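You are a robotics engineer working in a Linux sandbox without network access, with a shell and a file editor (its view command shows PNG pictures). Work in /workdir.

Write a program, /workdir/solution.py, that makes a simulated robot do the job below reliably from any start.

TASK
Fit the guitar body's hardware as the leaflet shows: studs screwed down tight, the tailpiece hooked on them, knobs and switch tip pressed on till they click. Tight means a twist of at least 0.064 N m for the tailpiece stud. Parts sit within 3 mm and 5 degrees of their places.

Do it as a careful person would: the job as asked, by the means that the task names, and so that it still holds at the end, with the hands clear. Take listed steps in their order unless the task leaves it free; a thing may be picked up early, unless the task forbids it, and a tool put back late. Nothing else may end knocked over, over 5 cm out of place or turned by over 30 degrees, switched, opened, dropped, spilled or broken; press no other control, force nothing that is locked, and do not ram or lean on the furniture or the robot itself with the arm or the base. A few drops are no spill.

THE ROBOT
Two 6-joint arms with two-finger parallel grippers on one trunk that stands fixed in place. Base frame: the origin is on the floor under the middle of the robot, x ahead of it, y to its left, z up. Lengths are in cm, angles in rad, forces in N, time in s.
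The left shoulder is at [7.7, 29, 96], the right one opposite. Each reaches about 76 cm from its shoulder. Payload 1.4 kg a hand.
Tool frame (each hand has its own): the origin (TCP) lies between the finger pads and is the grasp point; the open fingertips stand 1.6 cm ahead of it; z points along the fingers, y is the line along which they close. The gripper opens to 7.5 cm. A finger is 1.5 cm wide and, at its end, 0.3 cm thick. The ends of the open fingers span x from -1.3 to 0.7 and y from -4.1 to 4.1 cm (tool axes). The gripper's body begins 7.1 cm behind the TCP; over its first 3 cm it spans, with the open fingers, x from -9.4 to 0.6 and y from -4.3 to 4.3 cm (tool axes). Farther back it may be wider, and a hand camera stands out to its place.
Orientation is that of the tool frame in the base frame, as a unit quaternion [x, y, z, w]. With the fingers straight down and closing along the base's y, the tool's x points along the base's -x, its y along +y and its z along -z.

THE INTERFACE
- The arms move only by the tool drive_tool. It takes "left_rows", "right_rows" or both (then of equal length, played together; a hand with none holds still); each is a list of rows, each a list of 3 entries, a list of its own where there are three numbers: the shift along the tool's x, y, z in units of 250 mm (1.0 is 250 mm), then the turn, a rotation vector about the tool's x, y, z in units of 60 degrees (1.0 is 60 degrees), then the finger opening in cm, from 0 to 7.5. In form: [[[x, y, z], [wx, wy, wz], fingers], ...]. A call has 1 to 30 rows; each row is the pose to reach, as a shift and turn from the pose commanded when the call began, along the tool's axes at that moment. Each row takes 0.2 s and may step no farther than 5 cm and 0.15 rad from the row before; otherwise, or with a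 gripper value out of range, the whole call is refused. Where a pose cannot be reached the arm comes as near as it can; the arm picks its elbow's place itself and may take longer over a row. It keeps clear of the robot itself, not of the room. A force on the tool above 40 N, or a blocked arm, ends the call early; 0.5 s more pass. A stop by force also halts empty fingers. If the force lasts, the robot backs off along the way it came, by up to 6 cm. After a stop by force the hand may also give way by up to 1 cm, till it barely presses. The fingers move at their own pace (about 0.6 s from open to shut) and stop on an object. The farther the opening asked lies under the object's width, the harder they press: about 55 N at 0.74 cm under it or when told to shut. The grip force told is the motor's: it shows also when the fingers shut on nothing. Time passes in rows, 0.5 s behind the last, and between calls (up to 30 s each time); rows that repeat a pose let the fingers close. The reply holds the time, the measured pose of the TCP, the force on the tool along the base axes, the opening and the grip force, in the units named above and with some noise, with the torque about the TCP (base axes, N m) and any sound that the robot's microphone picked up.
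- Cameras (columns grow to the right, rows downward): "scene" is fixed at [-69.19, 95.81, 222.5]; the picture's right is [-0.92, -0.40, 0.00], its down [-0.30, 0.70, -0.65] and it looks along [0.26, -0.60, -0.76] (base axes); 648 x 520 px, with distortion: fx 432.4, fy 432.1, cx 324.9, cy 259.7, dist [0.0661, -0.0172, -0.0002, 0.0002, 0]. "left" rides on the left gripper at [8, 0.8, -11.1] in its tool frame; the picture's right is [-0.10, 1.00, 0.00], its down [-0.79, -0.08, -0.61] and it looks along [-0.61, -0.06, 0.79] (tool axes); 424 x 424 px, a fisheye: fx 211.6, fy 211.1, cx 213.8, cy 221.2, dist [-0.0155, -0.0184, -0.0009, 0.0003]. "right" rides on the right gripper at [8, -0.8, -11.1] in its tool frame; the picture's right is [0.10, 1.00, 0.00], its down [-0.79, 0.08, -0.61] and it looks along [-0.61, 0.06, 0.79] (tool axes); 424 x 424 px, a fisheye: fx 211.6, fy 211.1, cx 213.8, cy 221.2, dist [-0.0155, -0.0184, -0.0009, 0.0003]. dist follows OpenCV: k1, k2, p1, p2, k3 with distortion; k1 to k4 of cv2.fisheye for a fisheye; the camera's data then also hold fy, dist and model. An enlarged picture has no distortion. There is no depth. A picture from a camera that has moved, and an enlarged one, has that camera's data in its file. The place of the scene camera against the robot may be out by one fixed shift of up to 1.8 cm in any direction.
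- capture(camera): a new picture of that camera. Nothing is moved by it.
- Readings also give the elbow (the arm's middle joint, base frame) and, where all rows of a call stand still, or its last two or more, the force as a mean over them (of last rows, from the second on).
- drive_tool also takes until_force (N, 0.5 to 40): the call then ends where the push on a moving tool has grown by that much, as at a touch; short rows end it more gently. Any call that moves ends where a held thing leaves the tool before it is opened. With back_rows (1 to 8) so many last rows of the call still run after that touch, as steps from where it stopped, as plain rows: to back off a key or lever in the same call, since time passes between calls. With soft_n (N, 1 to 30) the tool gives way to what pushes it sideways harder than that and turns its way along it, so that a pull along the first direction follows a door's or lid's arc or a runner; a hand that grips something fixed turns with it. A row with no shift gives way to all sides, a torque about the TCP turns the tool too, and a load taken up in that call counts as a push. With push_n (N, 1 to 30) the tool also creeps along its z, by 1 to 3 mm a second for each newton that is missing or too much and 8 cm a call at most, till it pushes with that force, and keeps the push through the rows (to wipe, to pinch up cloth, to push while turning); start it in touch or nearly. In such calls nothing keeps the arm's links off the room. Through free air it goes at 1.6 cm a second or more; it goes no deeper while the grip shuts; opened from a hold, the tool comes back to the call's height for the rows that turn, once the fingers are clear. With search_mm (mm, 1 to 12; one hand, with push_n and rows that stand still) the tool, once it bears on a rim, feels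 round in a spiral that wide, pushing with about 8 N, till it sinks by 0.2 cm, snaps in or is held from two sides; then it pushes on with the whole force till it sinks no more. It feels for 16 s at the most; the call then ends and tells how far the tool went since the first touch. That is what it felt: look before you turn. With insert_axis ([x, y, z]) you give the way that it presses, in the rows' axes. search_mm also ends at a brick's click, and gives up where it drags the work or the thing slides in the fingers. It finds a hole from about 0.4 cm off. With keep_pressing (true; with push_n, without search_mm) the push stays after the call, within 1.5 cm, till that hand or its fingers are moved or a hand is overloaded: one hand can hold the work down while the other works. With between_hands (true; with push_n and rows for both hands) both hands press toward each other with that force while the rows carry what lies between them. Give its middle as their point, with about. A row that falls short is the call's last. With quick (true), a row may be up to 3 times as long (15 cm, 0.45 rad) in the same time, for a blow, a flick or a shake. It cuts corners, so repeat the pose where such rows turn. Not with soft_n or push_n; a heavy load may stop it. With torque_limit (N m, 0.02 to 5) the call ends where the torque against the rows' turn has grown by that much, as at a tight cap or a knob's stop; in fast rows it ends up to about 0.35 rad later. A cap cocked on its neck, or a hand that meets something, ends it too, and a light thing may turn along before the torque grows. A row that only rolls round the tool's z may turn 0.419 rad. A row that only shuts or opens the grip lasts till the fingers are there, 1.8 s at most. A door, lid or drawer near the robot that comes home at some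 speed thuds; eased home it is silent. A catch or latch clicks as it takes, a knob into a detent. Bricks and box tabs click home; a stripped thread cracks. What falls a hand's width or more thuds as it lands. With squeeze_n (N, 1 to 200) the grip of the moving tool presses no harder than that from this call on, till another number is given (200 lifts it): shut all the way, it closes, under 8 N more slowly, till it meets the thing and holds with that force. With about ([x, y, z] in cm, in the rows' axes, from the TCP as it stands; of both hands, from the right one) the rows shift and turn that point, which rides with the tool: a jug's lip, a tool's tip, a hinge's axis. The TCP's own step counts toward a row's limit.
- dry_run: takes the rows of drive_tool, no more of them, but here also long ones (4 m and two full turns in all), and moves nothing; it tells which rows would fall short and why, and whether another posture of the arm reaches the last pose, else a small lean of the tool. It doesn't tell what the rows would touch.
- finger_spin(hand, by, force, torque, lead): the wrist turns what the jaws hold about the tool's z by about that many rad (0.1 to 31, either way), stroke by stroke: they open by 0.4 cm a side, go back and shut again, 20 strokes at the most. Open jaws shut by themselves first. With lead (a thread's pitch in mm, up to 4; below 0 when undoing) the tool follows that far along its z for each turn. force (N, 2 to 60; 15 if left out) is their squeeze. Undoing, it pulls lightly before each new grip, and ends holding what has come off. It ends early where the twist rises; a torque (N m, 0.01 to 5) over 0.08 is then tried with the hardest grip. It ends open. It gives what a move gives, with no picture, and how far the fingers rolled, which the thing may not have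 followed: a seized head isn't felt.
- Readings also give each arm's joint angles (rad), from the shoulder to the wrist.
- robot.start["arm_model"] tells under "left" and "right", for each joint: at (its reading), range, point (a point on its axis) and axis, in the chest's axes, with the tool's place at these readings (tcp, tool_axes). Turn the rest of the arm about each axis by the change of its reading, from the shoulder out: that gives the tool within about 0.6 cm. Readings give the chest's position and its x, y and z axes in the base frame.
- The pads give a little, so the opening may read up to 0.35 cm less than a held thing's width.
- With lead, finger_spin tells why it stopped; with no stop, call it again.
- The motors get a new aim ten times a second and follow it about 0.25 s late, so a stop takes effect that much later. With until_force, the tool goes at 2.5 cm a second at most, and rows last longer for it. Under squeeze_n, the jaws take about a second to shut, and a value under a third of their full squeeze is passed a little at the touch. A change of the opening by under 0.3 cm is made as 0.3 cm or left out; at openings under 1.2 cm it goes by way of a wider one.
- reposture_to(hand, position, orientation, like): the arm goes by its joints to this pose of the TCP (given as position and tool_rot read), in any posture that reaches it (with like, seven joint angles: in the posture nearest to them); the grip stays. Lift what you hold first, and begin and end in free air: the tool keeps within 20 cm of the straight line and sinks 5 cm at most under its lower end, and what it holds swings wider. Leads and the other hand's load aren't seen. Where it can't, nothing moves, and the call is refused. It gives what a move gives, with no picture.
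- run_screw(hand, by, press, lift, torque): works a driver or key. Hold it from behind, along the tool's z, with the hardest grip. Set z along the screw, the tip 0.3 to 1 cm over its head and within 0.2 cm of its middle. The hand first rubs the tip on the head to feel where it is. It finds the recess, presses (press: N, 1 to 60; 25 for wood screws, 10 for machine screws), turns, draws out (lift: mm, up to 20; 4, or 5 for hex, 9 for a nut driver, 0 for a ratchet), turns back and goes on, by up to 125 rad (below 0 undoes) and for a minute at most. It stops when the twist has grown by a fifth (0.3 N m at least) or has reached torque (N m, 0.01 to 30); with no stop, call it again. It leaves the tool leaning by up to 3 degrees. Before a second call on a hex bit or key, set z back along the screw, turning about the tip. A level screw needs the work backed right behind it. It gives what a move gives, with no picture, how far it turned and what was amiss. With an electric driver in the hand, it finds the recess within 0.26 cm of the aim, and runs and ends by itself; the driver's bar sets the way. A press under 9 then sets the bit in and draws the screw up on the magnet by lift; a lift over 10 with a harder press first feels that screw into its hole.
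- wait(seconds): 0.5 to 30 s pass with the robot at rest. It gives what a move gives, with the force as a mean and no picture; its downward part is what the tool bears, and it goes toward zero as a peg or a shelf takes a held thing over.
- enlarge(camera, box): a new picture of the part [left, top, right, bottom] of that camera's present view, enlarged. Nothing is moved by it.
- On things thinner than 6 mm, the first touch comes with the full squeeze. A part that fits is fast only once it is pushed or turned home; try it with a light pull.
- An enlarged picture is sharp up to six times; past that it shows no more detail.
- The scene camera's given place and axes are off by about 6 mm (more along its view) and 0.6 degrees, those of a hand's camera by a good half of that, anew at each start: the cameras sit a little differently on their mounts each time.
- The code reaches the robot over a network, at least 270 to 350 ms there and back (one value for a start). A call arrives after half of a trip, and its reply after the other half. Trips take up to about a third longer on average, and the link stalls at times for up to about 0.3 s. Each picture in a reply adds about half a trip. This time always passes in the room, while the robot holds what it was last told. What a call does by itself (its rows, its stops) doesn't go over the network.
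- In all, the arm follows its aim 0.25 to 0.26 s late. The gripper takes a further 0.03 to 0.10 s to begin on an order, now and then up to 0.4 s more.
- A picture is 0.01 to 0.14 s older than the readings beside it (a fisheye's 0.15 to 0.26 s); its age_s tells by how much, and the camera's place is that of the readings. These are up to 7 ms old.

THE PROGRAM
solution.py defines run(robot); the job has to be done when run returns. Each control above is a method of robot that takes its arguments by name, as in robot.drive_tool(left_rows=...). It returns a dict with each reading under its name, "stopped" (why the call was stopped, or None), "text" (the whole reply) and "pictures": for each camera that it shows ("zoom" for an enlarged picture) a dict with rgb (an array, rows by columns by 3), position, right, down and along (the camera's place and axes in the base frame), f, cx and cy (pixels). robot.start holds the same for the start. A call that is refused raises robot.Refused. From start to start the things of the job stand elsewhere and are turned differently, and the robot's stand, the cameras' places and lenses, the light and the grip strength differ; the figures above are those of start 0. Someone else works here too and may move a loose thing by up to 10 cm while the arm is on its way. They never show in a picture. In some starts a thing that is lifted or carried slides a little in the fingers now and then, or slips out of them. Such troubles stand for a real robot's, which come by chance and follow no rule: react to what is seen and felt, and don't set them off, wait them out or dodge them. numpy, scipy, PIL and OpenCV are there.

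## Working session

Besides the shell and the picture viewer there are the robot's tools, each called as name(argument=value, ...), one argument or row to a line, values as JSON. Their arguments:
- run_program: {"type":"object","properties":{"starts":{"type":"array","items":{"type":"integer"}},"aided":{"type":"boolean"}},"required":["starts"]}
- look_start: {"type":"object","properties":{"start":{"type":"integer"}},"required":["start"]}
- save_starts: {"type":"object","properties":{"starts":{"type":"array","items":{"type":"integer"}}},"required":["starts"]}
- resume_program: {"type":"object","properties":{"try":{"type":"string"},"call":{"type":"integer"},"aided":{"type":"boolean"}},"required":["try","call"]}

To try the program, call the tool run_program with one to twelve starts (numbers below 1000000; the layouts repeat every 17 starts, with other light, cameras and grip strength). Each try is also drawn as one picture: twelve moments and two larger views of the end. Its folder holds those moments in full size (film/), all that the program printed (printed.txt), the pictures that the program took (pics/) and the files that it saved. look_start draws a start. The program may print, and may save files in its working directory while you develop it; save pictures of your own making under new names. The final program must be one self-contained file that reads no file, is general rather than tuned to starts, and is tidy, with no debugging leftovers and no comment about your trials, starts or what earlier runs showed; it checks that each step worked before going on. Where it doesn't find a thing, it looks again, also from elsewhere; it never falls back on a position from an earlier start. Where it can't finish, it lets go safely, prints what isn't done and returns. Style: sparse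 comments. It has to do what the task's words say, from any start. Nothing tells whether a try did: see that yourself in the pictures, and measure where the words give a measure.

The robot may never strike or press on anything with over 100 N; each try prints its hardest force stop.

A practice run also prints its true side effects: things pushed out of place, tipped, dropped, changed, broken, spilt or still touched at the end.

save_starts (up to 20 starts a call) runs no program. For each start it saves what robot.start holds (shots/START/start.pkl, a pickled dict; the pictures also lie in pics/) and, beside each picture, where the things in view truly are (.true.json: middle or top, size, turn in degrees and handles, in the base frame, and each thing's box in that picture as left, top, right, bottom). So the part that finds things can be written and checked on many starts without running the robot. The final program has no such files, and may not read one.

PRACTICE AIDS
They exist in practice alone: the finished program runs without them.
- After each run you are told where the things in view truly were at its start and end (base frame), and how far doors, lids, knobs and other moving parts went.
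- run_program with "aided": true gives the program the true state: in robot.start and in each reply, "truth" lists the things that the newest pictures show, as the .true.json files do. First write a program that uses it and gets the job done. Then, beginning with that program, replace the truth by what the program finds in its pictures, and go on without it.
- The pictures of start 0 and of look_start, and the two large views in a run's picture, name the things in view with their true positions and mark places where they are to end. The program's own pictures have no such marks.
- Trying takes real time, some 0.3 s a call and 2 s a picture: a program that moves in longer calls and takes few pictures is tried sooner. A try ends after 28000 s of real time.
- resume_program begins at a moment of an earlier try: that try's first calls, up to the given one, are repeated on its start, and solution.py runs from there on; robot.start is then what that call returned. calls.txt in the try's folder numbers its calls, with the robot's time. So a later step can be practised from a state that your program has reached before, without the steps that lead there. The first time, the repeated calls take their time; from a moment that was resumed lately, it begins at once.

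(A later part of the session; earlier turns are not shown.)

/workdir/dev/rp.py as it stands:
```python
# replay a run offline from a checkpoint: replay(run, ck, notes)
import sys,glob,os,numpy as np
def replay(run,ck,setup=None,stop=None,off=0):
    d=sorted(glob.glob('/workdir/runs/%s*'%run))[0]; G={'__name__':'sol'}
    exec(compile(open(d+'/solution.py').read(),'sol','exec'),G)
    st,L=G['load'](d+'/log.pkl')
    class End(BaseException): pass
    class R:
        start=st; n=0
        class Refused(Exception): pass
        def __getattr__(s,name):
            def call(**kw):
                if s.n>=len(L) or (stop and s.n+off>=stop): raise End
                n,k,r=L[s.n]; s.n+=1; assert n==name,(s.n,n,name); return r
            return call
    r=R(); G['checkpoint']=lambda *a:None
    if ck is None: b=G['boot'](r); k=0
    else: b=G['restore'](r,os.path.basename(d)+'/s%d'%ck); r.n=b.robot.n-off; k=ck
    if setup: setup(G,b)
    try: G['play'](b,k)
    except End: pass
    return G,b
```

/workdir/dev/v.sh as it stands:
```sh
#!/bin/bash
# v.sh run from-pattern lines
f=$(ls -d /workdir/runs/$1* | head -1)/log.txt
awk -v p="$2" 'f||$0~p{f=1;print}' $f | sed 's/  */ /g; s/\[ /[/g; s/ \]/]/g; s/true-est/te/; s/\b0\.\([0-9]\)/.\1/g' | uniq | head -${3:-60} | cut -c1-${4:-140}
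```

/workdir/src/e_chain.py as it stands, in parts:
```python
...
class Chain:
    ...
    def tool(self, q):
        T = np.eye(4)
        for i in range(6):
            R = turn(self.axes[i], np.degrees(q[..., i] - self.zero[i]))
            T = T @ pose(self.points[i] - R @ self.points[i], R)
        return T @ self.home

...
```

run_program(
  starts=[67],
  aided=true,
)

```text
start 67: the program ran to its end; ended at 1671 s after 880 calls; force stops 0; side effects: none; picture: runs/048_start67/film.png
truly, at the start (base frame, cm): soapbar pickup middle [48.3, -24.8, 75.1], turned -83.0 degrees; soapbar pickup middle [50.6, -33.4, 75.1], turned 39.0 degrees; tailpiece middle [45.8, 28.0, 77.0], turned -89.0 degrees; bridge middle [45.6, 33.4, 76.9], turned -89.0 degrees; tailpiece stud middle [46.1, 40.5, 74.6], turned 38.0 degrees; tailpiece stud middle [21.0, 18.5, 74.6], turned 176.0 degrees; control knob middle [58.9, -23.8, 74.8], turned -48.0 degrees; control knob middle [31.5, -23.7, 75.4], turned -41.0 degrees; control knob middle [40.9, -35.2, 74.8], turned 59.0 degrees; switch tip middle [42.8, -22.9, 74.4], turned 102.0 degrees; guitar body middle [39.5, 3.0, 77.3], turned -90.0 degrees; knob board middle [29.1, -30.6, 74.8], turned -119.0 degrees; parts board middle [39.2, 30.7, 75.1], turned -89.0 degrees; leaflet middle [67.6, 16.6, 87.3], turned -92.0 degrees
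truly, at the end (base frame, cm): soapbar pickup middle [39.5, -6.2, 78.3], turned -90.0 degrees; soapbar pickup middle [39.5, 2.6, 78.3], turned 90.0 degrees; tailpiece middle [39.6, 12.0, 79.1], turned -89.0 degrees; bridge middle [39.6, 7.2, 79.7], turned -90.0 degrees; tailpiece stud middle [35.4, 11.8, 78.6], turned 100.0 degrees; tailpiece stud middle [43.6, 11.8, 78.6], turned 70.0 degrees; control knob middle [29.9, 15.8, 79.5], turned -14.0 degrees; control knob middle [30.3, 5.2, 79.5], turned -52.0 degrees; control knob middle [28.3, 10.4, 79.5], turned 95.0 degrees; switch tip middle [30.5, -9.5, 80.1], turned -83.0 degrees; purple power lead middle [28.7, 57.5, 74.3]; bass ukulele neck middle [29.0, -64.5, 75.4], turned -90.0 degrees; purple power plug middle [38.5, 53.5, 74.6], turned -90.0 degrees; purple power plug middle [38.5, 61.5, 74.6], turned -90.0 degrees; knob board middle [29.2, -30.6, 74.8], turned -119.0 degrees; orange patch plug middle [38.6, 68.5, 74.7], turned -90.0 degrees
Trying again: the right arm was held up (stopped in row 7 (right hand): the held thing left the tool; the comm
Trying again: the pickup is gone
undone [] real 1334
```

```bash
cd /workdir; dev/v.sh 048 "survey" 300 130 | grep -v "feed\|regard\|down\|checkp"
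```

```text
survey [('parts board', .71), ('stud', .77), ('tailpiece', .54), ('bridge', .68), ('stud', .73), ('knob board', .76), ('knob', .71
== seat 0 pickup real 172
 sight r .73 n=132 [0. -.25 -.09 -.12 .16 -.27]
 locate pickup .78 [8.75 -27.83 -3.31] ax h6 t1.4 te [.05 -.02 .01] y-83 t0 #104
 pick r .2 y6 t-9 r0 o5.4 s
 hover .50 shown 1.00 [.07 .01 .09 .14 1.26 .4]
 inspect .87 [0. -.04 .03 .11 -.17 -.2] te [0. .01 -.05] y-90 t0 #154 t292
== seat 1 pickup real 235
 locate pickup .76 [11.27 -36.28 -3.36] ax h128 t0.5 te [-.17 -.17 .06] y39 t0 #157
 pick r 1.6 y-51 t-9 r0 o5.3 s
 sight r .00 n=0 [0. 0. 0. 0. 0. 0.]
 hover .76 shown 1.00 [-.09 -.31 .08 -.07 .33 -.04]
 #172 stopped in row 7 (right hand): the held thing left the tool; the commanded pose is now the measured one
Trying again: the right arm was held up (stopped in row 7 (right hand): the held thing left the tool; the commanded pose is now th
 lead pickup .74 [11.8 -28.8 -3.2]
 lead knob .75 [1.4 -38.3 -3.6]
 locate pickup .00 [0. 0. 1.12] ax h0 t0.0 te [0. -9.25 -1.22] y-90 t0 #186
 locate pickup .00 [0. 0. 1.12] ax h0 t0.0 te [0. -9.25 -1.22] y-90 t0 #189
Trying again: the pickup is gone
 lead pickup .65 [6.1 -34.6 -3.3]
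 locate pickup .81 [6.06 -34.44 -3.35] ax h156 t0.8 te [-.06 -.01 .05] y67 t0 #196
 pick r 1.6 y-23 t-9 r0 o5.4 s
 hover .69 shown 1.00 [0. -.04 .09 .24 .61 -.08]
 inspect .90 [.04 -.05 .06 .08 -.27 .13] te [-.03 0. -.07] y90 t0 #244 t447
== seat 2 stud real 350
 locate stud .43 [-18.45 15.62 -3.76] ax h0 t89.4 te [-.05 -.17 -.04] y176 t90 #248
 locate stud .71 [-18.51 15.49 -3.77] ax h-3 t89.2 te [.01 -.04 -.03] y176 t90 #252
 pick l 10.8 y-93 t-39 r-8 o3.1 
 hover .69 shown 1.00 [.05 -.05 -.06 .03 .62 .1]
 lay [-7.09 6.96 .64] ax h100 t90.4 y15 t0 r-7
 locate stud .65 [-7.3 6.91 .64] ax h102 t90.8 te [.1 -.06 .06] y11 t90 #276
 pick l 1.5 y-77 t-51 r0 o3.1 s
 hover .67 shown 1.00 [.05 -.01 .06 .99 .19 -1.62]
 inspect .76 [.01 0. .76 -.07 -.17 -.01] te [-.01 -.08 -.05] y72 t0 #315 t587
17/.07 16/.08 17/.06 16/.08 14/.09 19/.11 16/.10 19/.05 19/.08 16/.09 16/.13 30/.18 #368 stopped in row 11 (left hand): the held t
0/-.04 #372 stopped in row 13 (left hand): the held thing left the tool; the commanded pose is now the measured one
0/-.08 inspect .66 [-.01 -.05 .05 -2.47 .34 -.03] te [-.01 -.07 -.04] y70 t0 #376 t756
== seat 3 stud real 579
 locate stud .48 [6.57 37.72 -3.77] ax h-142 t89.1 te [.03 -.27 -.03] y38 t90 #380
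 sight l .40 n=181 [-.08 0. -.15 -.1 .13 .04]
 locate stud .54 [6.58 37.67 -3.76] ax h-143 t89.5 te [.02 -.22 -.04] y38 t90 #383
 pick l 4.6 y36 t-44 r0 o2.0 s
 sight l .00 n=0 [0. 0. 0. 0. 0. 0.]
 hover .67 shown 1.00 [-.08 0. -.04 .15 -.2 1.23]
 inspect .76 [-.01 -.01 .81 -.03 -.04 .01] te [.02 -.07 -.1] y100 t0 #419 t832
23/.08 23/.11 26/.07 21/.05 21/.10 23/.10 19/.09 21/.10 21/.11 21/.07 25/.08 31/.17 #473 stopped in row 12 (left hand): the held t
0/-.03 #477 stopped in row 15 (left hand): the held thing left the tool; the commanded pose is now the measured one
0/-.07 inspect .75 [.02 .01 .04 -.4 -.42 0.] te [0. -.09 -.03] y100 t0 #481 t1001
== seat 4 tailpiece real 751
 locate tailpiece .52 [6.26 25.05 -1.35] ax h1 t0.8 te [.04 -.1 -.05] y-89 t0 #485
 pick l .5 y1 t-6 r0 o3.5 s
 hover .58 shown 1.00 [0. .02 -.03 1.13 -.89 .01]
 inspect .61 [.02 .1 -.01 1.84 -.78 .76] te [-.01 -.05 -.1] y-89 t0 #529 t1077
== seat 5 bridge real 809
 locate bridge .71 [6.19 30.39 -1.55] ax h1 t2.4 te [-.09 -.04 .05] y-89 t0 #532
 pick l .4 y1 t-9 r0 o3.2 s
 hover .51 shown 1.00 [-.04 .07 .11 -.01 -.18 .03]
 inspect .59 [-0. .02 .11 1.7 -.32 -.05] te [.01 -.07 -.08] y-90 t0 #579 t1152
== seat 6 knob real 864
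 locate knob .72 [-8.05 -26.7 -3.04] ax h62 t33.9 te [.05 -.05 .04] y-41 t34 #583
 pick r 1.9 y62 t18 r0 o4.3 s
 sight r .50 n=6 [-0. -.03 -.02 -.02 -.01 .03]
 hover .78 shown 1.00 [.05 .05 -.01 1.32 2.04 2.63]
 press 7 [-.03 .03 -.14] [-0. 1. 8.] 
 #631 heard: snap
 press 13 [-.11 .02 -.29] [-0. -0. 11.] snap
 inspect .68 [.01 -0. .05 -.11 .05 0.] te [.02 -.05 -.05] y-52 t0 #636 t1248
== seat 7 knob real 955
 locate knob .70 [1.53 -38.13 -3.6] ax h-150 t0.1 te [-.13 -.12 0.] y59 t0 #639
 pick r .6 y44 t-21 r0 o4.3 s
 hover .75 shown 1.00 [.01 -0. .03 .06 -.39 .01]
 press 7 [-.05 -.01 -.16] [-1. 0. 8.] 
 press 13 [-.12 -.05 -.26] [-0. 1. 12.] 
 press 19 [-.2 -.12 -.35] [0. 2. 16.] 
 #686 heard: snap
 press 25 [-.25 -.23 -.52] [-0. 1. 21.] snap
 inspect .75 [.01 0. .05 .44 -.05 0.] te [.03 -.07 -.05] y95 t0 #691 t1339
== seat 8 knob real 1059
 locate knob .72 [19.52 -26.62 -3.61] ax h-138 t0.5 te [-.12 -.23 .01] y-48 t0 #694
 pick r .6 y44 t-26 r0 o4.3 s
 hover .75 shown 1.00 [.06 .02 -.01 -.15 .04 0.]
 press 7 [-.02 .01 -.37] [-0. 2. 7.] 
 press 13 [-.13 -.05 -.46] [0. 2. 12.] 
 press 19 [-.23 -.21 -.61] [-0. 1. 16.] 
 #741 heard: snap
 press 25 [-.29 -.21 -.81] [-2. -1. 19.] snap
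 inspect .73 [.03 .01 .07 .31 .12 .01] te [-0. -.08 -.07] y-14 t0 #746 t1429
== seat 9 switch tip real 1136
 locate switch tip .72 [3.28 -25.9 -3.95] ax h13 t85.3 te [.02 -.05 -.05] y102 t85 #749
 pick r 6.6 y13 t-39 r0 o2.7 s
 hover .67 shown 1.00 [.02 .02 .04 -.09 .4 -.17]
 lay [-.27 13.83 .49] ax h78 t84.4 y77 t-39 r0
 locate switch tip .81 [-.1 13.85 .44] ax h78 t84.7 te [-0. -.1 -.04] y167 t85 #778
 pick l 2.8 y-101 t-38 r0 o2.7 s
 hover .84 shown 1.00 [.08 -.04 -.01 -1.08 .22 -.29]
 lay [3.49 13.95 1.] ax h67 t0.3 y100 t43 r3
 locate switch tip .89 [3.49 13.91 .89] ax h122 t0.2 te [.11 -.06 .01] y-10 t0 #806
 pick l .0 y-77 t-3 r0 o2.7 s
 hover .77 shown 1.00 [.05 -.04 .04 .12 .05 -.01]
 press 7 [-.17 .01 -.25] [0. 0. 7.] 
 #853 heard: snap
 press 13 [-.27 .08 -.73] [1. -1. 11.] snap
 inspect .73 [.02 .01 .11 -.33 .93 0.] te [-.02 -.03 -.05] y-83 t0 #858 t1639
== review
 inspect .84 [-.03 -.08 .1 -.53 .32 .01] te [.02 .04 -.11] y-90 t0 #861 t1643
 inspect .87 [.05 -.02 .04 .5 -.46 .14] te [-.04 -.02 -.06] y90 t0 #862 t1643
 inspect .81 [-.03 .04 .11 2.97 .58 -0.] te [.03 -.01 -.05] y-83 t0 #863 t1643
 inspect .67 [.01 .08 .1 1.07 -.52 -0.] te [-.01 -.14 -.09] y70 t0 #866 t1648
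 inspect .77 [-.1 -.03 .27 -1.11 2.45 0.] te [.06 -.07 -.26] y100 t0 #867 t1648
 inspect .62 [-.06 .11 .32 2.01 1.03 .88] te [.14 -.06 -.43] y-89 t0 #868 t1648
 inspect .78 [.07 -.06 .01 -5.42 -.77 -.11] te [.04 -.06 .02] y-90 t0 #869 t1648
 inspect .61 [.05 .05 .07 1.83 -1.61 -.03] te [.01 -.08 -.07] y-52 t0 #870 t1648
 inspect .69 [.06 .01 .09 -.25 -1.96 -0.] te [0. -.08 -.09] y95 t0 #871 t1648
 inspect .71 [0. .03 .05 .01 -.05 .02] te [.02 -.11 -.05] y-14 t0 #872 t1648
 inspect .63 [.03 .09 .01 1.64 -.48 .73] te [.08 -.04 -.13] y-89 t0 #875 t1655
 inspect .65 [.04 .01 .03 -.76 -.99 -.03] te [.07 -.08 -.01] y-90 t0 #878 t1660
undone [] real 1334
```

run_program(
  starts=[68,63],
  aided=true,
)

```text
start 68: the program ran to its end; ended at 2349 s after 1347 calls; force stops 0; side effects: none; picture: runs/049_start68/film.png
truly, at the start (base frame, cm): soapbar pickup middle [58.9, -27.5, 75.1], turned -95.0 degrees; soapbar pickup middle [61.4, -33.4, 75.1], turned 89.0 degrees; tailpiece middle [58.6, 30.5, 77.0], turned -89.0 degrees; bridge middle [58.6, 35.8, 76.9], turned -89.0 degrees; tailpiece stud middle [34.5, 29.4, 74.6], turned 113.0 degrees; tailpiece stud middle [47.4, 24.2, 74.6], turned 54.0 degrees; control knob middle [45.4, -26.2, 75.8], turned 41.0 degrees; control knob middle [74.2, -24.2, 74.8], turned -144.0 degrees; control knob middle [39.5, -32.6, 75.8], turned -110.0 degrees; switch tip middle [40.7, -26.5, 75.4], turned 64.0 degrees; knob board middle [39.4, -26.4, 74.8], turned -99.0 degrees; guitar body middle [49.5, 3.0, 77.3], turned -90.0 degrees; parts board middle [52.1, 33.2, 75.1], turned -89.0 degrees
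truly, at the end (base frame, cm): soapbar pickup middle [49.5, -6.2, 78.3], turned -90.0 degrees; soapbar pickup middle [49.5, 2.6, 78.3], turned 90.0 degrees; tailpiece middle [49.6, 11.9, 79.1], turned -90.0 degrees; bridge middle [49.6, 7.2, 79.7], turned -90.0 degrees; tailpiece stud middle [53.6, 11.8, 78.6], turned 119.0 degrees; tailpiece stud middle [45.4, 11.8, 78.6], turned -162.0 degrees; control knob middle [38.3, 10.4, 79.5], turned 90.0 degrees; control knob middle [39.9, 15.8, 79.5], turned -114.0 degrees; control knob middle [40.3, 5.2, 79.5], turned -114.0 degrees; switch tip middle [40.6, -9.5, 80.1], turned -132.0 degrees; purple power lead middle [38.7, 57.5, 74.3]; bass ukulele neck middle [39.0, -64.5, 75.4], turned -90.0 degrees; purple power plug middle [48.5, 53.5, 74.6], turned -90.0 degrees; purple power plug middle [48.5, 61.5, 74.6], turned -90.0 degrees; knob board middle [39.4, -26.4, 74.8], turned -99.0 degrees; orange patch plug middle [48.6, 68.5, 74.7], turned -90.0 degrees
Trying again: the bridge did not go in
Trying again: the knob did not go in
undone [] real 2052

start 63: the program ran to its end; ended at 1744 s after 930 calls; force stops 0; side effects: none; picture: runs/049_start63/film.png
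truly, at the start (base frame, cm): soapbar pickup middle [65.5, -25.5, 75.1], turned 90.0 degrees; soapbar pickup middle [54.8, -30.1, 75.1], turned -91.0 degrees; tailpiece middle [56.5, 29.1, 77.0], turned -90.0 degrees; bridge middle [56.5, 34.5, 76.9], turned -90.0 degrees; tailpiece stud middle [33.4, 30.3, 74.6], turned -94.0 degrees; control knob middle [52.1, -23.8, 74.8], turned 74.0 degrees; control knob middle [31.9, -25.4, 75.2], turned 104.0 degrees; control knob middle [38.5, -34.3, 74.8], turned -47.0 degrees; bass ukulele neck middle [39.0, -64.5, 75.4], turned -90.0 degrees; purple power lead middle [38.7, 57.5, 74.3]; purple power plug middle [48.5, 53.5, 74.6], turned -90.0 degrees; knob board middle [39.5, -24.6, 74.8], turned -86.0 degrees; parts board middle [50.0, 32.0, 75.1], turned -90.0 degrees; orange patch plug middle [48.6, 68.5, 74.7], turned -90.0 degrees
truly, at the end (base frame, cm): soapbar pickup middle [49.5, 2.6, 78.3], turned 90.0 degrees; soapbar pickup middle [49.5, -6.2, 78.3], turned -90.0 degrees; tailpiece middle [49.5, 11.9, 79.1], turned -90.0 degrees; bridge middle [49.5, 7.2, 79.7], turned -90.0 degrees; tailpiece stud middle [53.7, 11.8, 78.6], turned 50.0 degrees; tailpiece stud middle [45.5, 11.8, 78.6], turned 136.0 degrees; control knob middle [40.0, 15.8, 79.5], turned 82.0 degrees; control knob middle [38.4, 10.4, 79.5], turned -132.0 degrees; control knob middle [40.4, 5.2, 79.5], turned -46.0 degrees; switch tip middle [74.1, -32.5, 74.4], turned 43.0 degrees; bass ukulele neck middle [39.0, -64.5, 75.4], turned -90.0 degrees; purple power plug middle [48.5, 53.5, 74.6], turned -90.0 degrees; orange patch plug middle [48.6, 68.5, 74.7], turned -90.0 degrees; knob board middle [39.5, -24.6, 74.8], turned -86.0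 degrees; parts board middle [50.0, 32.0, 75.1], turned -90.0 degrees
nd): the arm was blocked; the commanded pose is now the me
   #899 stops so far: 3 | stopped in row 8 (right hand): the arm was blocked; the commanded pose is now the me
   #901 stops so far: 4
   #902 stops so far: 4
   #903 stops so far: 4
   #906 stops so far: 4
   #907 stops so far: 4
Trying again: no hold of the switch tip will do
   #910 stops so far: 4
Trying again: no hold of the switch tip will do
   #913 stops so far: 4
   #914 stops so far: 4
Trying again: no hold of the switch tip will do
   #917 stops so far: 4
Trying again: no hold of the switch tip will do
   #920 stops so far: 4
Trying again: no hold of the switch tip will do
   #923 stops so far: 4
   #924 stops so far: 4
Trying again: no hold of the switch tip will do
   #927 stops so far: 4
Trying again: no hold of the switch tip will do
HOPELESS too many troubles
   #930 stops so far: 4
undone ['switch tip'] real 1410
```

```bash
cd /workdir; dev/v.sh 049_start63 "seat 8" 100 170 | grep -v "feed\|regard\|stops so far: .$"; echo; dev/v.sh 049_start68 "seat 5" 230 120 | grep -v "stops so far: .$"
```

```text
== seat 8 knob real 1109
 locate knob .78 [2.6 -26.76 -3.6] ax h-178 t0.2 te [0. -.09 0.] y74 t0 #744
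 pick r 1.0 y44 t-36 r0 o4.3 s
 hover .78 shown 1.00 [.08 .09 .08 .14 -.09 -.01]
 down [-.21 -.03 -.16 .27 .39 .68]
 sight r .71 n=117 [.14 -.21 .06 -.4 .08 -.2]
 press 7 [-.01 0. -.35] [-0. -1. 6.] 
 #897 stops so far: 1 | stopped in row 5 (right hand): the arm was blocked; the commanded pose is now the measured one
 press 13 [.01 .15 -.3] [0. -1. 2.] 
 #898 stops so far: 2 | stopped in row 5 (right hand): the arm was blocked; the commanded pose is now the measured one
 press 19 [-.1 .17 -.34] [1. 1. 2.] 
 #899 stops so far: 3 | stopped in row 8 (right hand): the arm was blocked; the commanded pose is now the measured one
 press 25 [-.08 .13 -.35] [3. 4. 1.] 
 #900 heard: snap | stops so far: 4 | stopped in row 8 (right hand): the arm was blocked; the commanded pose is now the measured one
 press 31 [-.04 .01 -.5] [3. 4. -0.] snap
 inspect .54 [-.01 .02 .1 -.26 .33 -.25] te [.13 -.11 -.1] y82 t0 #905 t1676
checkpoint s9 call 905 t 1676.3
== seat 9 switch tip real 1362
 sight r .76 n=55 [.25 -.1 -.05 .15 -.19 .11]
 locate switch tip .58 [24.91 -35.35 -3.99] ax h-29 t85.7 te [-.31 -.2 -.01] y43 t85 #909
Trying again: no hold of the switch tip will do
 sight r .00 n=0 [0. 0. 0. 0. 0. 0.]
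 locate switch tip .59 [24.79 -35.55 -3.99] ax h-30 t85.3 te [-.19 0. -.01] y43 t85 #912
Trying again: no hold of the switch tip will do
 sight r .00 n=0 [0. 0. 0. 0. 0. 0.]
 locate switch tip .65 [24.91 -35.37 -3.96] ax h-30 t85.9 te [-.31 -.18 -.04] y43 t85 #916
Trying again: no hold of the switch tip will do
 sight r .79 n=53 [.31 -.07 -.03 -.07 -.2 -.08]
 locate switch tip .59 [24.92 -35.58 -3.99] ax h-29 t86.2 te [-.32 .03 -.01] y43 t85 #919
Trying again: no hold of the switch tip will do
 sight r .00 n=0 [0. 0. 0. 0. 0. 0.]
 locate switch tip .60 [24.75 -35.54 -3.99] ax h-30 t85.5 te [-.15 -.01 -.01] y43 t85 #922
Trying again: no hold of the switch tip will do
 sight r .00 n=0 [0. 0. 0. 0. 0. 0.]
 locate switch tip .66 [24.91 -35.36 -3.96] ax h-29 t86.2 te [-.31 -.19 -.04] y43 t85 #926
Trying again: no hold of the switch tip will do
 locate switch tip .57 [24.95 -35.53 -4.02] ax h-29 t86.1 te [-.35 -.02 .02] y43 t85 #929
Trying again: no hold of the switch tip will do
HOPELESS too many troubles
undone ['switch tip'] real 1410

== seat 5 bridge real 844
 lead bridge .72 [9.1 32.9 -1.5]
 locate bridge .72 [9.2 32.83 -1.48] ax h0 t1.5 te [-.1 -.08 -.02] y-89 t0 #594
 pick l .9 y0 t-18 r0 o3.2 s
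 hover .62 shown 1.00 [-.15 .01 .13 1.13 1. -.2]
 down [-.03 .05 -.04 -.08 -.38 -.12]
 regard .56 w1.28 [.08 .03 -.07 -1.57 .45 .49] te [.06 .03 -.35] y-89 t1 #607
 regard .57 w1.28 [0. -.01 -.01 .8 .07 -.23] te [.19 -.07 -.27] y-91 t3 #610
 regard .54 w1.28 [.01 0. -.01 .23 -.04 -.1] te [.21 -.11 -.27] y-90 t2 #614
 feed 1.54 [-0. -.03 1.05 -.83 .36 -.06] z 1.79 [-4. 2. 6.] #625
 feed -3.00 [-.11 -.23 1.25 -.96 .38 -.22] z 1.99 [-4. 2. -0.] #627
 feed -6.00 [-.09 -.21 1.24 -.93 .35 -.3] z 1.98 [-4. 2. 0.] #629
 sight l .81 n=161 [-.12 -.25 .06 -.13 -.03 -.27]
 regard .55 w1.28 [.01 -0. -.01 .14 .62 .01] te [.28 -.11 -.31] y-90 t2 #631
 regard .56 w1.28 [.01 0. -.02 -.26 .88 .06] te [.26 -.1 -.32] y-90 t1 #639
 feed 1.54 [.09 -.14 1.02 .53 .59 -.13] z 1.76 [1. -2. 7.] #650
 feed -3.00 [.17 .03 1.21 .17 .19 .11] z 1.95 [-0. 1. -0.] #652
 feed -6.00 [.17 .05 1.19 .06 -.01 .13] z 1.93 [-1. 1. 1.] #654
 regard .55 w1.28 [.01 0. -.02 -.03 1.12 -.02] te [.32 -.12 -.31] y-90 t1 #656
 regard .58 w1.28 [.01 0. -.02 .1 .08 -.07] te [.29 -.08 -.27] y-90 t1 #662
 feed 1.54 [-.27 .08 .77 -.37 .32 -.08] z 1.51 [-0. -0. -3.] #673
 feed 1.34 [-.25 .07 .48 -.17 .54 .03] z 1.22 [1. -0. -3.] #676
 feed 1.14 [-.23 .2 .37 .27 .83 .09] z 1.11 [1. -2. -3.] #679
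 feed .94 [-.29 .05 .19 .36 .96 -.11] z .93 [-4. 3. 4.] #682
 feed .74 [-.28 .13 .12 .54 1.03 -.04] z .86 [-5. 3. 4.] #685
 feed -3.00 [-.29 .06 .28 .32 1.07 -.09] z 1.02 [-2. 3. -0.] #687
 regard .59 w1.28 [0. -.01 -.01 .16 .03 -.06] te [.26 -.09 -.31] y-90 t0 #689
 regard .57 w1.28 [.01 .01 -.01 -.2 .23 .01] te [.33 -.1 -.35] y-90 t1 #697
 feed 1.54 [-.23 .03 .94 .4 .8 -.08] z 1.68 [-7. 1. 3.] #708
 feed 1.34 [-.32 .04 .44 .69 1.29 -.13] z 1.18 [-6. 2. 2.] #711
 feed 1.14 [-.25 .06 .37 .79 1.27 -.07] z 1.11 [3. -3. -2.] #714
 feed .94 [-.28 -.01 .2 .5 1.03 -.1] z .94 [-2. -0. 5.] #717
 feed .74 [-.28 -0. .13 .6 .99 -.1] z .87 [-4. 2. 6.] #720
 feed -3.00 [-.32 -.15 .33 .14 .63 -.27] z 1.07 [-2. 2. 0.] #722
 regard .57 w1.28 [0. -0. -.01 .23 .32 -.03] te [.36 -.06 -.29] y-90 t0 #724
 regard .58 w1.28 [.01 0. -.01 .07 .32 -.02] te [.33 -.13 -.33] y-90 t1 #732
 feed 1.54 [-.28 .02 .72 .24 1.05 -.04] z 1.46 [0. -0. -3.] #743
 feed 1.34 [-.29 .01 .63 .26 1.1 -.06] z 1.37 [2. -2. -4.] #746
 feed 1.14 [-.27 .11 .4 .69 1.16 .03] z 1.14 [2. -2. -3.] #749
 feed .94 [-.27 .05 .2 .49 1.27 -.03] z .94 [-4. 2. 4.] #752
 feed .74 [-.32 .07 .15 .81 1.33 -.04] z .89 [-8. 6. 4.] #755
 feed -3.00 [-.26 .09 .29 .29 .86 .02] z 1.03 [-2. 0. 0.] #757
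 regard .56 w1.28 [0. -0. -.01 .18 .21 .01] te [.39 -.1 -.3] y-90 t0 #759
 regard .55 w1.28 [.01 .01 -.02 -.33 1.31 -.02] te [.41 -.08 -.31] y-90 t1 #765
 feed 1.54 [.26 -.06 1.05 -.1 .14 -0.] z 1.79 [-5. 1. 6.] #776
 feed -3.00 [.27 -.16 1.26 -.3 .06 -.21] z 2.00 [-0. 1. 1.] #778
 feed -6.00 [.23 -.21 1.24 -.28 .06 -.28] z 1.98 [-1. 1. 1.] #780
 regard .57 w1.28 [0. -0. -.03 .09 1.08 -.03] te [.44 -.08 -.32] y-90 t0 #782
 regard .57 w1.28 [.01 0. -.01 .03 .29 .05] te [.41 -.09 -.29] y-90 t1 #790
 feed 1.54 [-.04 -.07 1.13 -.24 .08 -.09] z 1.87 [-1. 1. 7.] #801
 feed -3.00 [.08 .01 1.37 -.36 -.17 .08] z 2.11 [-1. -0. 0.] #803
 feed -6.00 [.02 -.07 1.37 -.39 -.15 .07] z 2.11 [-3. 3. -0.] #805
 regard .59 w1.28 [.01 0. -.02 .04 1.12 -0.] te [.38 -.07 -.33] y-90 t0 #807
Trying again: the bridge did not go in
 regard .61 w1.28 [0. -0. -.01 .08 .02 -.06] te [.37 -.12 -.3] y-90 t1 #811
 regard .55 w1.28 [-.01 0. 0. .15 -.57 -.09] te [.31 -.21 -.28] y-110 t0 #814
 lay [-3.7 14.04 .81] ax h-20 t0.6 y-20 t-25 r0
 locate bridge .73 [-3.39 13.83 .57] ax h159 t2.8 te [.09 .02 .03] y-110 t0 #821
 pick l .1 y-20 t-12 r0 o3.2 s
 hover .59 shown 1.00 [.03 .02 .03 .07 -.98 .12]
 down [-.01 -0. .05 -.34 .2 .13]
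 regard .58 w1.32 [.07 .03 -.13 -1.21 .66 .53] te [.11 -.05 -.08] y-110 t0 #835
 regard .58 w1.32 [.01 -0. -0. .35 -.05 -.04] te [.17 -.03 -.1] y-90 t1 #838
 regard .60 w1.32 [0. -0. -.01 .27 .12 -.14] te [.13 -.04 -.13] y-90 t1 #845
 feed 1.54 [0. -.02 .86 -.11 .37 -.01] z 1.60 [-2. 2. 2.] #856
 feed 1.34 [-.09 .03 .12 .16 .87 -.01] z .86 [-3. 2. -0.] #859
 feed 1.14 [-.05 .03 .29 .08 .82 -.01] z 1.03 [2. -1. -2.] #862
 feed .94 [-.07 .05 .19 .19 .83 .11] z .93 [-1. 2. 0.] #865
 feed .74 [-.05 .01 .12 .33 .79 -.07] z .86 [0. 1. 2.] #868
 feed -3.00 [-.05 .11 .14 .04 .52 .01] z .88 [-4. 1. -1.] #870
 regard .62 w1.32 [0. -.01 0. -.13 -.19 -.15] te [.17 -.07 -.15] y-90 t0 #872
 inspect .64 [-.01 .03 .12 1.03 -.14 .09] te [.11 -.09 -.09] y-90 t0 #876 t1593
checkpoint s6 call 876 t 1593.2
== seat 6 knob real 1282
 locate knob .63 [-9.98 -35.72 -2.5] ax h39 t0.1 te [-.02 .07 -.1] y-110 t0 #880
 pick r .5 y0 t-24 r0 o4.3 s
 hover .57 shown 1.00 [0. .08 -.06 -.48 .3 -.83]
 down [.05 .02 .02 -.14 .05 -.38]
 regard .50 w2.24 [-0. .03 .01 -.87 1.59 .39] te [-.03 .03 -.07] y-110 t2 #893
 regard .66 w2.24 [-.03 .01 .02 -1.05 -1.9 .57] te [-.04 -.03 -.07] y-109 t2 #896
 sight r .64 n=241 [-.2 .2 -.01 .14 .07 .25]
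 regard .63 w2.24 [-.01 -0. 0. .04 -.25 -0.] te [.01 -.04 -.08] y-110 t1 #902
 feed 1.33 [-0. .03 .73 .18 .3 -0.] z 1.36 [-0. -2. 0.] #911
 feed 1.10 [.05 -.02 .47 .14 .14 0.] z 1.10 [-2. -4. 1.] #914
 feed .86 [.04 -.01 .33 .21 .14 -0.] z .96 [-1. -2. 1.] #915
 feed .63 [.03 -.04 -.01 .25 .13 -0.] z .62 [-3. -5. -0.] #917
 feed -3.00 [.17 -.1 -.12 .26 .11 -0.] z .51 [-4. -6. -1.] #919
 regard .58 w2.24 [0. 0. .01 -.02 .1 .01] te [-.06 -.05 0.] y-114 t0 #921
 press 7 [-.11 .07 -.19] [-2. -3. 6.] 
 press 13 [-.18 .05 -.32] [0. -1. 12.] 
 #924 heard: snap
 press 19 [-.3 .02 -.49] [-0. -1. 16.] snap
 inspect .56 [.01 -.01 .09 -.02 .32 -.01] te [.02 -.04 -.09] y-114 t0 #929 t1681
checkpoint s7 call 929 t 1681.0
== seat 7 knob real 1363
 locate knob .71 [-4.1 -29.24 -2.51] ax h105 t0.3 te [0. -.01 -.09] y41 t0 #932
 pick r .4 y-29 t-21 r0 o4.3 s
 hover .65 shown 1.00 [.04 0. -.02 .22 -.02 -5.54]
 down [-0. -.02 .01 -.18 -.41 -.14]
 regard .47 w2.24 [-.01 -.01 .02 1.17 2.57 -.54] te [-.02 -.01 -.07] y41 t1 #943
 regard .65 w2.24 [-.03 .01 .02 -.79 -2.48 .27] te [.04 -.07 -0.] y87 t2 #946
 regard .65 w2.24 [-.01 -0. .01 -.11 -.23 .05] te [.07 -.12 -.05] y86 t1 #953
 feed 1.33 [.05 -.02 .77 .52 .89 0.] z 1.40 [-1. -1. 1.] #964
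 feed 1.10 [.08 .05 .36 .24 .97 -0.] z .99 [0. 1. -2.] #967
 feed .86 [.04 .06 .29 .09 .99 0.] z .92 [-0. -0. 2.] #970
 feed .63 [.02 .04 -.06 -.03 1.15 0.] z .57 [-4. -5. -0.] #973
 feed -3.00 [.03 .15 -.08 .2 .93 -0.] z .55 [-3. -5. 1.] #975
 regard .57 w2.24 [0. .01 .01 -.15 .05 .07] te [.03 -.14 .02] y90 t1 #977
 press 7 [-.12 .19 -.17] [6. 5. 11.] 
 press 13 [-.2 .18 -.28] [4. 3. 12.] 
 #980 heard: snap
 press 19 [-.31 .12 -.48] [4. 4. 17.] snap
 inspect .58 [.01 .01 .1 -.15 .39 .01] te [.02 -.08 -.1] y90 t0 #985 t1771
checkpoint s8 call 985 t 1771.2
== seat 8 knob real 1462
 locate knob .64 [25.03 -26.95 -3.61] ax h164 t0.6 te [-.33 -.3 .01] y-144 t0 #988
 pick r 4.6 y0 t-51 r0 o4.3 s
 sight r .00 n=0 [0. 0. 0. 0. 0. 0.]
 hover .52 shown 1.00 [-.07 -.18 .08 .2 .25 .29]
 down [-.48 -.12 -.3 -.39 1.84 -.46]
 regard .41 w2.24 [.03 -.06 -.03 .24 5.13 -.32] te [-.28 .19 -.1] y-144 t1 #1003
 regard .47 w2.24 [.02 .01 -0. .07 .88 -.07] te [-.06 -.38 -.01] y-69 t5 #1007
 regard .45 w2.24 [0. .01 -0. .17 .04 -.22] te [-.09 -.42 .01] y-69 t6 #1012
 feed 1.33 [0. .04 .62 -.07 .42 -0.] z 1.25 [-1. -0. 2.] #1020
 feed 1.10 [.05 .04 .61 -.19 -.26 0.] z 1.24 [-1. -0. 2.] #1023
 feed .86 [.1 .11 .53 .06 -.42 0.] z 1.16 [0. 0. 1.] #1026
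 feed -3.00 [.19 .08 .58 .09 -.43 0.] z 1.21 [-1. -2. 1.] #1028
 feed -6.00 [.13 .11 .56 .08 -.42 0.] z 1.19 [-1. -2. -0.] #1030
 regard .46 w2.24 [-.01 -.04 -0. -.16 -.39 .22] te [-.11 -.41 .01] y-69 t6 #1032
 regard .46 w2.24 [.01 -.05 0. -.21 .61 .3] te [-.19 -.4 .07] y-69 t6 #1040
 feed 1.33 [.05 .06 .73 -.51 .04 -0.] z 1.36 [-4. -4. -0.] #1046
 feed 1.10 [.16 .14 .61 -.38 -.37 0.] z 1.24 [-4. -4. 2.] #1049
 feed .86 [.19 .2 .48 .74 -.65 0.] z 1.11 [-1. -1. 2.] #1052
 feed -3.00 [.37 .13 .53 .73 -.83 0.] z 1.16 [-1. -0. 0.] #1054
 feed -6.00 [.25 .21 .52 .6 -.81 0.] z 1.15 [0. 0. -0.] #1056
 regard .47 w2.24 [0. .09 -0. .1 .04 -.13] te [-.06 -.46 0.] y-69 t7 #1058
 regard .48 w2.24 [-0. 0. -0. -.06 -.21 .08] te [-.09 -.28 .03] y-69 t6 #1063
 feed 1.33 [.01 -.11 .71 .3 .47 -0.] z 1.34 [-4. -3. 0.] #1069
 feed 1.10 [.04 .01 .61 .42 -.38 -0.] z 1.24 [-4. -2. 2.] #1072
 feed .86 [.06 .11 .46 .66 -.27 0.] z 1.09 [-5. -4. 2.] #1075
 feed -3.00 [.1 .11 .52 .72 -.22 0.] z 1.15 [-2. 0. -1.] #1077
 feed -6.00 [-.02 .17 .5 .69 -.24 -0.] z 1.13 [-0. -1. 1.] #1079
 regard .51 w2.24 [0. .07 -0. .02 .19 -.03] te [0. -.32 -.02] y-68 t7 #1081
 regard .49 w2.24 [0. -0. 0. 0. -.14 0.] te [.04 -.34 .05] y-68 t6 #1085
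 feed 1.33 [-.13 .1 .71 .01 -.25 -0.] z 1.34 [-3. -4. 0.] #1095
 feed 1.10 [-.01 .01 .63 -0. .04 -0.] z 1.26 [-3. -5. 2.] #1098
 feed .86 [.01 .14 .44 .15 -.2 -0.] z 1.07 [-2. -3. 1.] #1101
 feed -3.00 [.05 .13 .48 .21 -.29 0.] z 1.11 [-1. -1. -1.] #1103
 feed -6.00 [-0. .19 .45 .24 -.41 -0.] z 1.08 [0. -1. 0.] #1105
 regard .47 w2.24 [0. -.02 -0. -.01 .15 .01] te [.01 -.45 .09] y-68 t6 #1107
 regard .32 w2.24 [-.01 -.04 0. .01 -.24 -.02] te [-.06 -.27 0.] y-68 t7 #1113
 regard .57 w2.24 [-.53 -.01 .52 -.17 -7.7 .29] te [-.19 -.88 -.12] y-68 t7 #1113
 feed 1.33 [.16 .05 .77 .41 -.15 -0.] z 1.40 [-4. -4. 1.] #1124
 feed 1.10 [.09 .1 .74 .32 -.34 0.] z 1.37 [-4. -5. 2.] #1127
 feed -3.00 [.21 .05 .84 .35 -.38 0.] z 1.47 [-2. -1. -1.] #1129
 feed -6.00 [.21 .05 .83 .34 -.37 0.] z 1.46 [-1. -2. 0.] #1131
 regard .28 w2.24 [-.02 .03 -0. -.23 -.79 .25] te [-.06 -.95 -.04] y-63 t1 #1133
 regard .49 w2.24 [.45 -.01 -.46 .23 5.21 -.24] te [0. -.38 -.01] y-63 t1 #1133
 regard .51 w2.24 [-0. -.06 0. .11 -.11 -.15] te [-.04 -.44 .07] y-63 t4 #1137
 feed 1.33 [.03 .23 .69 .27 .11 -0.] z 1.32 [-1. -1. 2.] #1146
 feed 1.10 [.06 .27 .5 .36 -.03 -0.] z 1.13 [1. 2. 1.] #1149
 feed .86 [.11 .24 .49 .2 -.71 0.] z 1.12 [0. 0. 1.] #1152
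 feed -3.00 [.1 .25 .53 .28 -.67 -0.] z 1.16 [-1. -0. 0.] #1154
 feed -6.00 [.09 .29 .26 .19 -.71 -0.] z .89 [-1. -0. -1.] #1156
 regard .50 w2.24 [-0. -.04 0. -.12 .01 .15] te [-.17 -.53 -.03] y-63 t4 #1158
 regard .53 w2.24 [.01 .02 0. .28 0. -.36] te [-.1 -.4 .03] y-62 t4 #1166
 feed 1.33 [-.03 -.17 .76 .82 -.34 -0.] z 1.39 [-2. -1. 2.] #1177
 feed 1.10 [-.04 -.16 .72 .85 -.72 -0.] z 1.35 [-3. -3. 3.] #1180
 feed -3.00 [.01 -.12 .82 .85 -.82 0.] z 1.45 [-1. -2. 0.] #1182
 feed -6.00 [.01 -.17 .83 .58 -.57 0.] z 1.46 [-3. -3. 0.] #1184
 regard .38 w2.24 [-0. -.03 -0. -.14 .16 .2] te [-.1 -.4 .01] y-62 t5 #1186
 regard .58 w2.24 [-.29 .13 .2 -1.12 -5.28 1.65] te [-.01 -.67 -.09] y-62 t5 #1186
Trying again: the knob did not go in
 regard .32 w2.24 [-.03 .06 .01 -.12 -2.11 .25] te [-0. -.7 -.16] y-62 t4 #1190
 regard .54 w2.24 [.37 .08 -.56 -.9 -1.03 .89] te [.1 -.03 -.19] y-62 t4 #1190
 regard .53 w2.24 [.06 -.07 .01 1.12 2.05 -1.31] te [.1 -.08 -.11] y-104 t3 #1193
 lay [-3.53 13.83 .93] ax h13 t0.5 y40 t-47 r0
 locate knob .66 [-3.65 13.89 .79] ax h-128 t0.3 te [.05 -.04 .01] y-103 t0 #1205
 pick l .0 y-19 t-3 r0 o4.3 s
 hover .77 shown 1.00 [.03 .01 0. -.48 .44 .03]
 down [.21 -.05 .21 -.17 .12 .29]
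 regard .75 w2.32 [-.03 0. -.02 -.61 -.28 .03] te [-.04 -.13 -.05] y-103 t1 #1218
 regard .76 w2.32 [-0. -0. -0. .14 -.03 -.01] te [-.02 -.06 .06] y-114 t0 #1221
 regard .73 w2.32 [0. -0. -0. .06 -0. -0.] te [-0. -.07 .01] y-114 t0 #1227
 feed 1.33 [.01 .03 .67 -.18 .11 0.] z 1.30 [-0. 0. 1.] #1237
 feed 1.10 [.13 -.06 .64 -.29 -.09 0.] z 1.27 [2. -2. -1.] #1240
 feed .86 [.06 -.03 .35 -.27 .19 -0.] z .98 [-1. 2. 2.] #1243
 feed .63 [.03 -.03 .01 -.16 .44 -0.] z .64 [-3. 2. 0.] #1244
 feed -3.00 [.11 .02 -.17 -.31 .12 0.] z .46 [0. -1. 2.] #1246
 regard .70 w2.32 [0. 0. -0. -.02 -.02 0.] te [-.04 -.04 -.04] y-115 t0 #1248
 press 7 [.07 -.05 -.22] [-0. 0. 8.] 
 press 13 [.06 -.09 -.34] [2. -2. 13.] 
 #1251 heard: snap
 press 19 [.05 -.13 -.52] [-0. 0. 15.] snap
 inspect .70 [.02 .01 .03 .16 .43 .01] te [0. -.09 -.03] y-114 t0 #1256 t2193
checkpoint s9 call 1256 t 2193.8
== seat 9 switch tip real 1926
 locate switch tip .81 [-8.88 -29.58 -2.87] ax h-42 t85.6 te [.08 .03 -.13] y64 t85 #1260
 pick r 5.1 y-42 t29 r0 o1.6 s
 hover .86 shown 1.00 [-.05 -.01 -0. .01 .01 -.19]
 down [.06 -.03 .1 -.31 -.04 -.1]
 regard .57 w0.80 [0. -.07 .01 1.75 .25 -2.6] te [.18 .01 -.09] y73 t84 #1274
 regard .62 w0.80 [-.01 -.02 .01 .59 -.41 -.94] te [-.11 .02 -.02] y166 t1 #1277
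 lay [-7.03 -3.36 .95] ax h-5 t0.9 y1 t-54 r4
 locate switch tip .54 [-7.24 -3.17 .96] ax h121 t0.2 te [.04 -.08 -.06] y167 t0 #1286
 pick r .0 y-46 t-3 r0 o2.7 s
 hover .79 shown 1.00 [-.02 .04 .01 -.15 -.13 -.02]
 down [-.11 -.06 -.1 -.01 .18 .04]
 regard .77 w0.84 [-0. 0. -.01 -.09 .28 0.] te [.04 -.12 -.12] y167 t0 #1301
 regard .72 w0.84 [0. -0. 0. .01 .07 -0.] te [.11 -.01 -.09] y-131 t0 #1304
 regard .66 w0.84 [-0. 0. 0. .01 -.11 0.] te [.13 -0. 0.] y-131 t0 #1307
 feed 1.81 [-.05 -.03 .42 -.16 .21 -0.] z 1.77 [1. 1. 2.] #1311
 feed 1.58 [.01 0. .31 -.2 .1 -0.] z 1.66 [-1. 1. 3.] #1314
 feed 1.35 [-.01 .01 .17 -.25 .2 -0.] z 1.52 [-6. -3. 2.] #1317
 feed -3.00 [-.01 .04 .16 -.18 .1 -0.] z 1.51 [-0. 0. 1.] #1319
 regard .52 w0.84 [0. 0. 0. -.01 .09 0.] te [.12 -.02 .05] y-132 t0 #1321
 press 7 [-0. -.04 -.37] [2. 2. 9.] 
 #1323 heard: snap
 press 13 [-.03 -.02 -.89] [-1. -1. 11.] snap
 inspect .73 [-.03 -.01 .09 -.11 -.89 0.] te [.16 -.01 -.04] y-132 t0 #1328 t2318
checkpoint s10 call 1328 t 2318.7
== review
 inspect .77 [.01 .02 .08 .1 -1.75 .35] te [.02 -.04 -.09] y-90 t0 #1331 t2326
 inspect .80 [-.01 0. .12 -.06 -.88 .1] te [.03 -.05 -.14] y90 t0 #1332 t2326
 inspect .83 [-0. -.02 .28 -.79 .78 -0.] te [.11 -.01 -.22] y-132 t0 #1333 t2326
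 inspect .67 [.01 .01 .12 -.31 -.8 .04] te [-.01 -.09 -.11] y119 t0 #1336 t2330
 inspect .78 [.01 .02 .1 .33 -.9 .01] te [.02 -.09 -.09] y-162 t0 #1337 t2330
 inspect .41 [-.01 .06 .13 3.1 -.39 -.02] te [.12 -.09 -.25] y-90 t0 #1338 t2330
 inspect .73 [-.02 .07 .25 6.37 .51 .32] te [.11 -.07 -.22] y-90 t0 #1339 t2330
 inspect .67 [-.01 .03 .05 1.3 -.19 -0.] te [.05 -.07 -.05] y-114 t0 #1340 t2330
```

```bash
cd /workdir/dev; ./v.sh 049_start63 "seat 8" 42 130 | tail -36; cat > t61.py <<'EOF'
from rp import *
def setup(G,b):
    Arm=G['Arm']; old=Arm.send
    def send(s,aims,**o):
        n=b.robot.n; q=s.q.copy()
        r=old(s,aims,**o)
        if 893<=n<=901:
            print('@',n+1,np.round(s.chain.tool(aims[-1])[:3,3],1),np.round(s.chain.tool(s.q)[:3,3],1),np.round(q,2),np.round(aims[-1]-q,3),np.round(s.q-q,3),r['t'])
        return r
    Arm.send=send
G,b=replay('049_start63',8,setup,stop=903)
EOF
python3 t61.py 2>&1 | grep "@" | cut -c1-220
```

```text
 sight r .71 n=117 [.14 -.21 .06 -.4 .08 -.2]
 regard .65 w2.30 [.01 0. -0. .05 .19 -.03] te [-.05 -.21 .06] y75 t1 #761
 regard .64 w2.30 [.01 0. -0. -.01 .08 .02] te [-.06 -.26 .08] y76 t1 #766
 feed 1.33 [0. -.02 .73 -.07 .19 0.] z 1.36 [2. 2. 0.] #777
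 feed 1.10 [.11 .2 .78 .43 -.11 -0.] z 1.41 [-0. -0. 2.] #780
 feed -3.00 [.01 .19 .65 .18 -.05 0.] z 1.28 [-2. -2. -2.] #782
 feed -6.00 [.08 .09 .65 .17 .01 -0.] z 1.28 [2. 1. -1.] #784
 regard .66 w2.30 [0. 0. -0. -.02 -.06 .02] te [-0. -.25 .03] y78 t0 #786
 regard .63 w2.30 [0. 0. -0. -.03 -.02 .03] te [0. -.26 .08] y78 t1 #794
 feed 1.33 [.03 .05 .75 -.05 .42 -0.] z 1.38 [-0. -3. 0.] #804
 feed 1.10 [.09 .07 .53 .16 -0. 0.] z 1.16 [0. 0. 2.] #807
 feed .86 [.11 .12 .5 .12 -.1 -0.] z 1.13 [-2. -4. 2.] #810
 feed -3.00 [.1 .25 -.05 .05 -.08 -0.] z .58 [-1. -1. 0.] #812
 regard .65 w2.27 [-0. -0. -0. -.01 -.07 .01] te [-.02 -.29 .1] y79 t0 #814
 regard .66 w2.27 [0. 0. -0. .02 .05 -.01] te [-.02 -.23 .05] y81 t1 #822
 feed 1.33 [-.07 -.11 .73 .2 .33 0.] z 1.36 [-1. -1. 2.] #832
 feed 1.10 [.08 .01 .71 -.04 -.51 -0.] z 1.34 [-3. -4. 2.] #835
 feed -3.00 [.05 .05 .72 .08 -.49 0.] z 1.35 [0. -1. -0.] #837
 feed -6.00 [-.04 .11 .72 .09 -.5 -0.] z 1.35 [0. -0. -1.] #839
 regard .66 w2.27 [0. -0. -0. .04 -.07 -.02] te [-0. -.23 .07] y81 t0 #841
 regard .66 w2.27 [0. 0. -0. -.08 -.04 .07] te [-.04 -.25 .06] y80 t0 #845
 feed 1.33 [-.03 .1 .72 .69 -.33 -0.] z 1.35 [-1. -2. 1.] #856
 feed 1.10 [-.09 .17 .68 .74 -.25 0.] z 1.31 [-2. -4. 1.] #859
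 feed -3.00 [.02 .13 .72 .75 -.34 0.] z 1.35 [-1. -2. -0.] #861
 feed -6.00 [-.03 .11 .71 .38 -.09 0.] z 1.34 [-1. -0. -0.] #863
 regard .65 w2.27 [0. -0. -0. .08 .01 -.04] te [-.04 -.24 .1] y81 t0 #865
 regard .66 w2.27 [0. 0. -0. -.03 -.01 .03] te [-.07 -.25 .06] y80 t1 #873
 feed 1.33 [.11 -.1 .71 -.07 .16 -0.] z 1.34 [-3. -3. 1.] #883
 feed 1.10 [.13 .08 .55 .53 .02 0.] z 1.18 [-2. -2. 2.] #886
 feed .86 [.08 .13 .45 .35 -.27 0.] z 1.08 [-1. -0. 2.] #889
 feed -3.00 [.14 .17 .46 .55 -.2 0.] z 1.09 [-1. -1. 0.] #891
 feed -6.00 [.09 .21 .01 .47 -.05 -0.] z .64 [-2. -1. -1.] #893
 regard .64 w2.27 [-0. -0. 0. -.04 -.03 .03] te [-.01 -.23 .07] y82 t0 #895
 press 7 [-.01 0. -.35] [-0. -1. 6.] 
 #897 stops so far: 1 | stopped in row 5 (right hand): the arm was blocked; the commanded pose is now the measured one
 press 13 [.01 .15 -.3] [0. -1. 2.] 
@ 896 [38.2 10.9 76. ] [40.8 14.1 80.1] [0.9  0.97 1.15 0.48 1.58 0.02] [ 0.004  0.052  0.034  0.098  0.002 -0.002] [ 0.002  0.004  0.004  0.002  0.004 -0.004] 1660.3
@ 897 [36.3  8.8 73.7] [40.9 14.2 80.1] [0.91 0.97 1.15 0.49 1.59 0.02] [ 0.004  0.082  0.053  0.152 -0.005  0.002] [ 0.     0.001 -0.003 -0.003 -0.002  0.004] 1662.7
@ 898 [34.5  6.6 72. ] [40.7 14.3 80.1] [0.91 0.98 1.15 0.48 1.59 0.02] [ 0.005  0.108  0.072  0.223 -0.005 -0.002] [ 0.002 -0.001  0.004 -0.002  0.    -0.   ] 1665.0
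@ 899 [32.6  4.3 70.6] [40.8 14.2 80. ] [0.91 0.97 1.15 0.48 1.59 0.02] [ 0.005  0.138  0.086  0.29  -0.008 -0.002] [-0.     0.     0.     0.     0.    -0.002] 1667.9
@ 900 [30.7  2.  69.5] [40.8 14.1 79.9] [0.91 0.97 1.15 0.48 1.59 0.02] [ 0.007  0.167  0.103  0.355 -0.01  -0.   ] [-0.001  0.001  0.003 -0.002  0.002  0.   ] 1670.9
@ 901 [40.9 14.2 80.2] [40.9 14.2 80. ] [0.91 0.98 1.16 0.48 1.59 0.02] [ 0.    -0.004 -0.001 -0.001  0.     0.   ] [-0.     0.    -0.003 -0.002 -0.     0.   ] 1672.6
@ 902 [40.9 14.2 80.2] [40.8 14.1 80. ] [0.91 0.98 1.15 0.48 1.59 0.02] [ 0.    -0.004  0.002  0.001  0.    -0.   ] [-0.    -0.001  0.002  0.007  0.    -0.005] 1674.2
```

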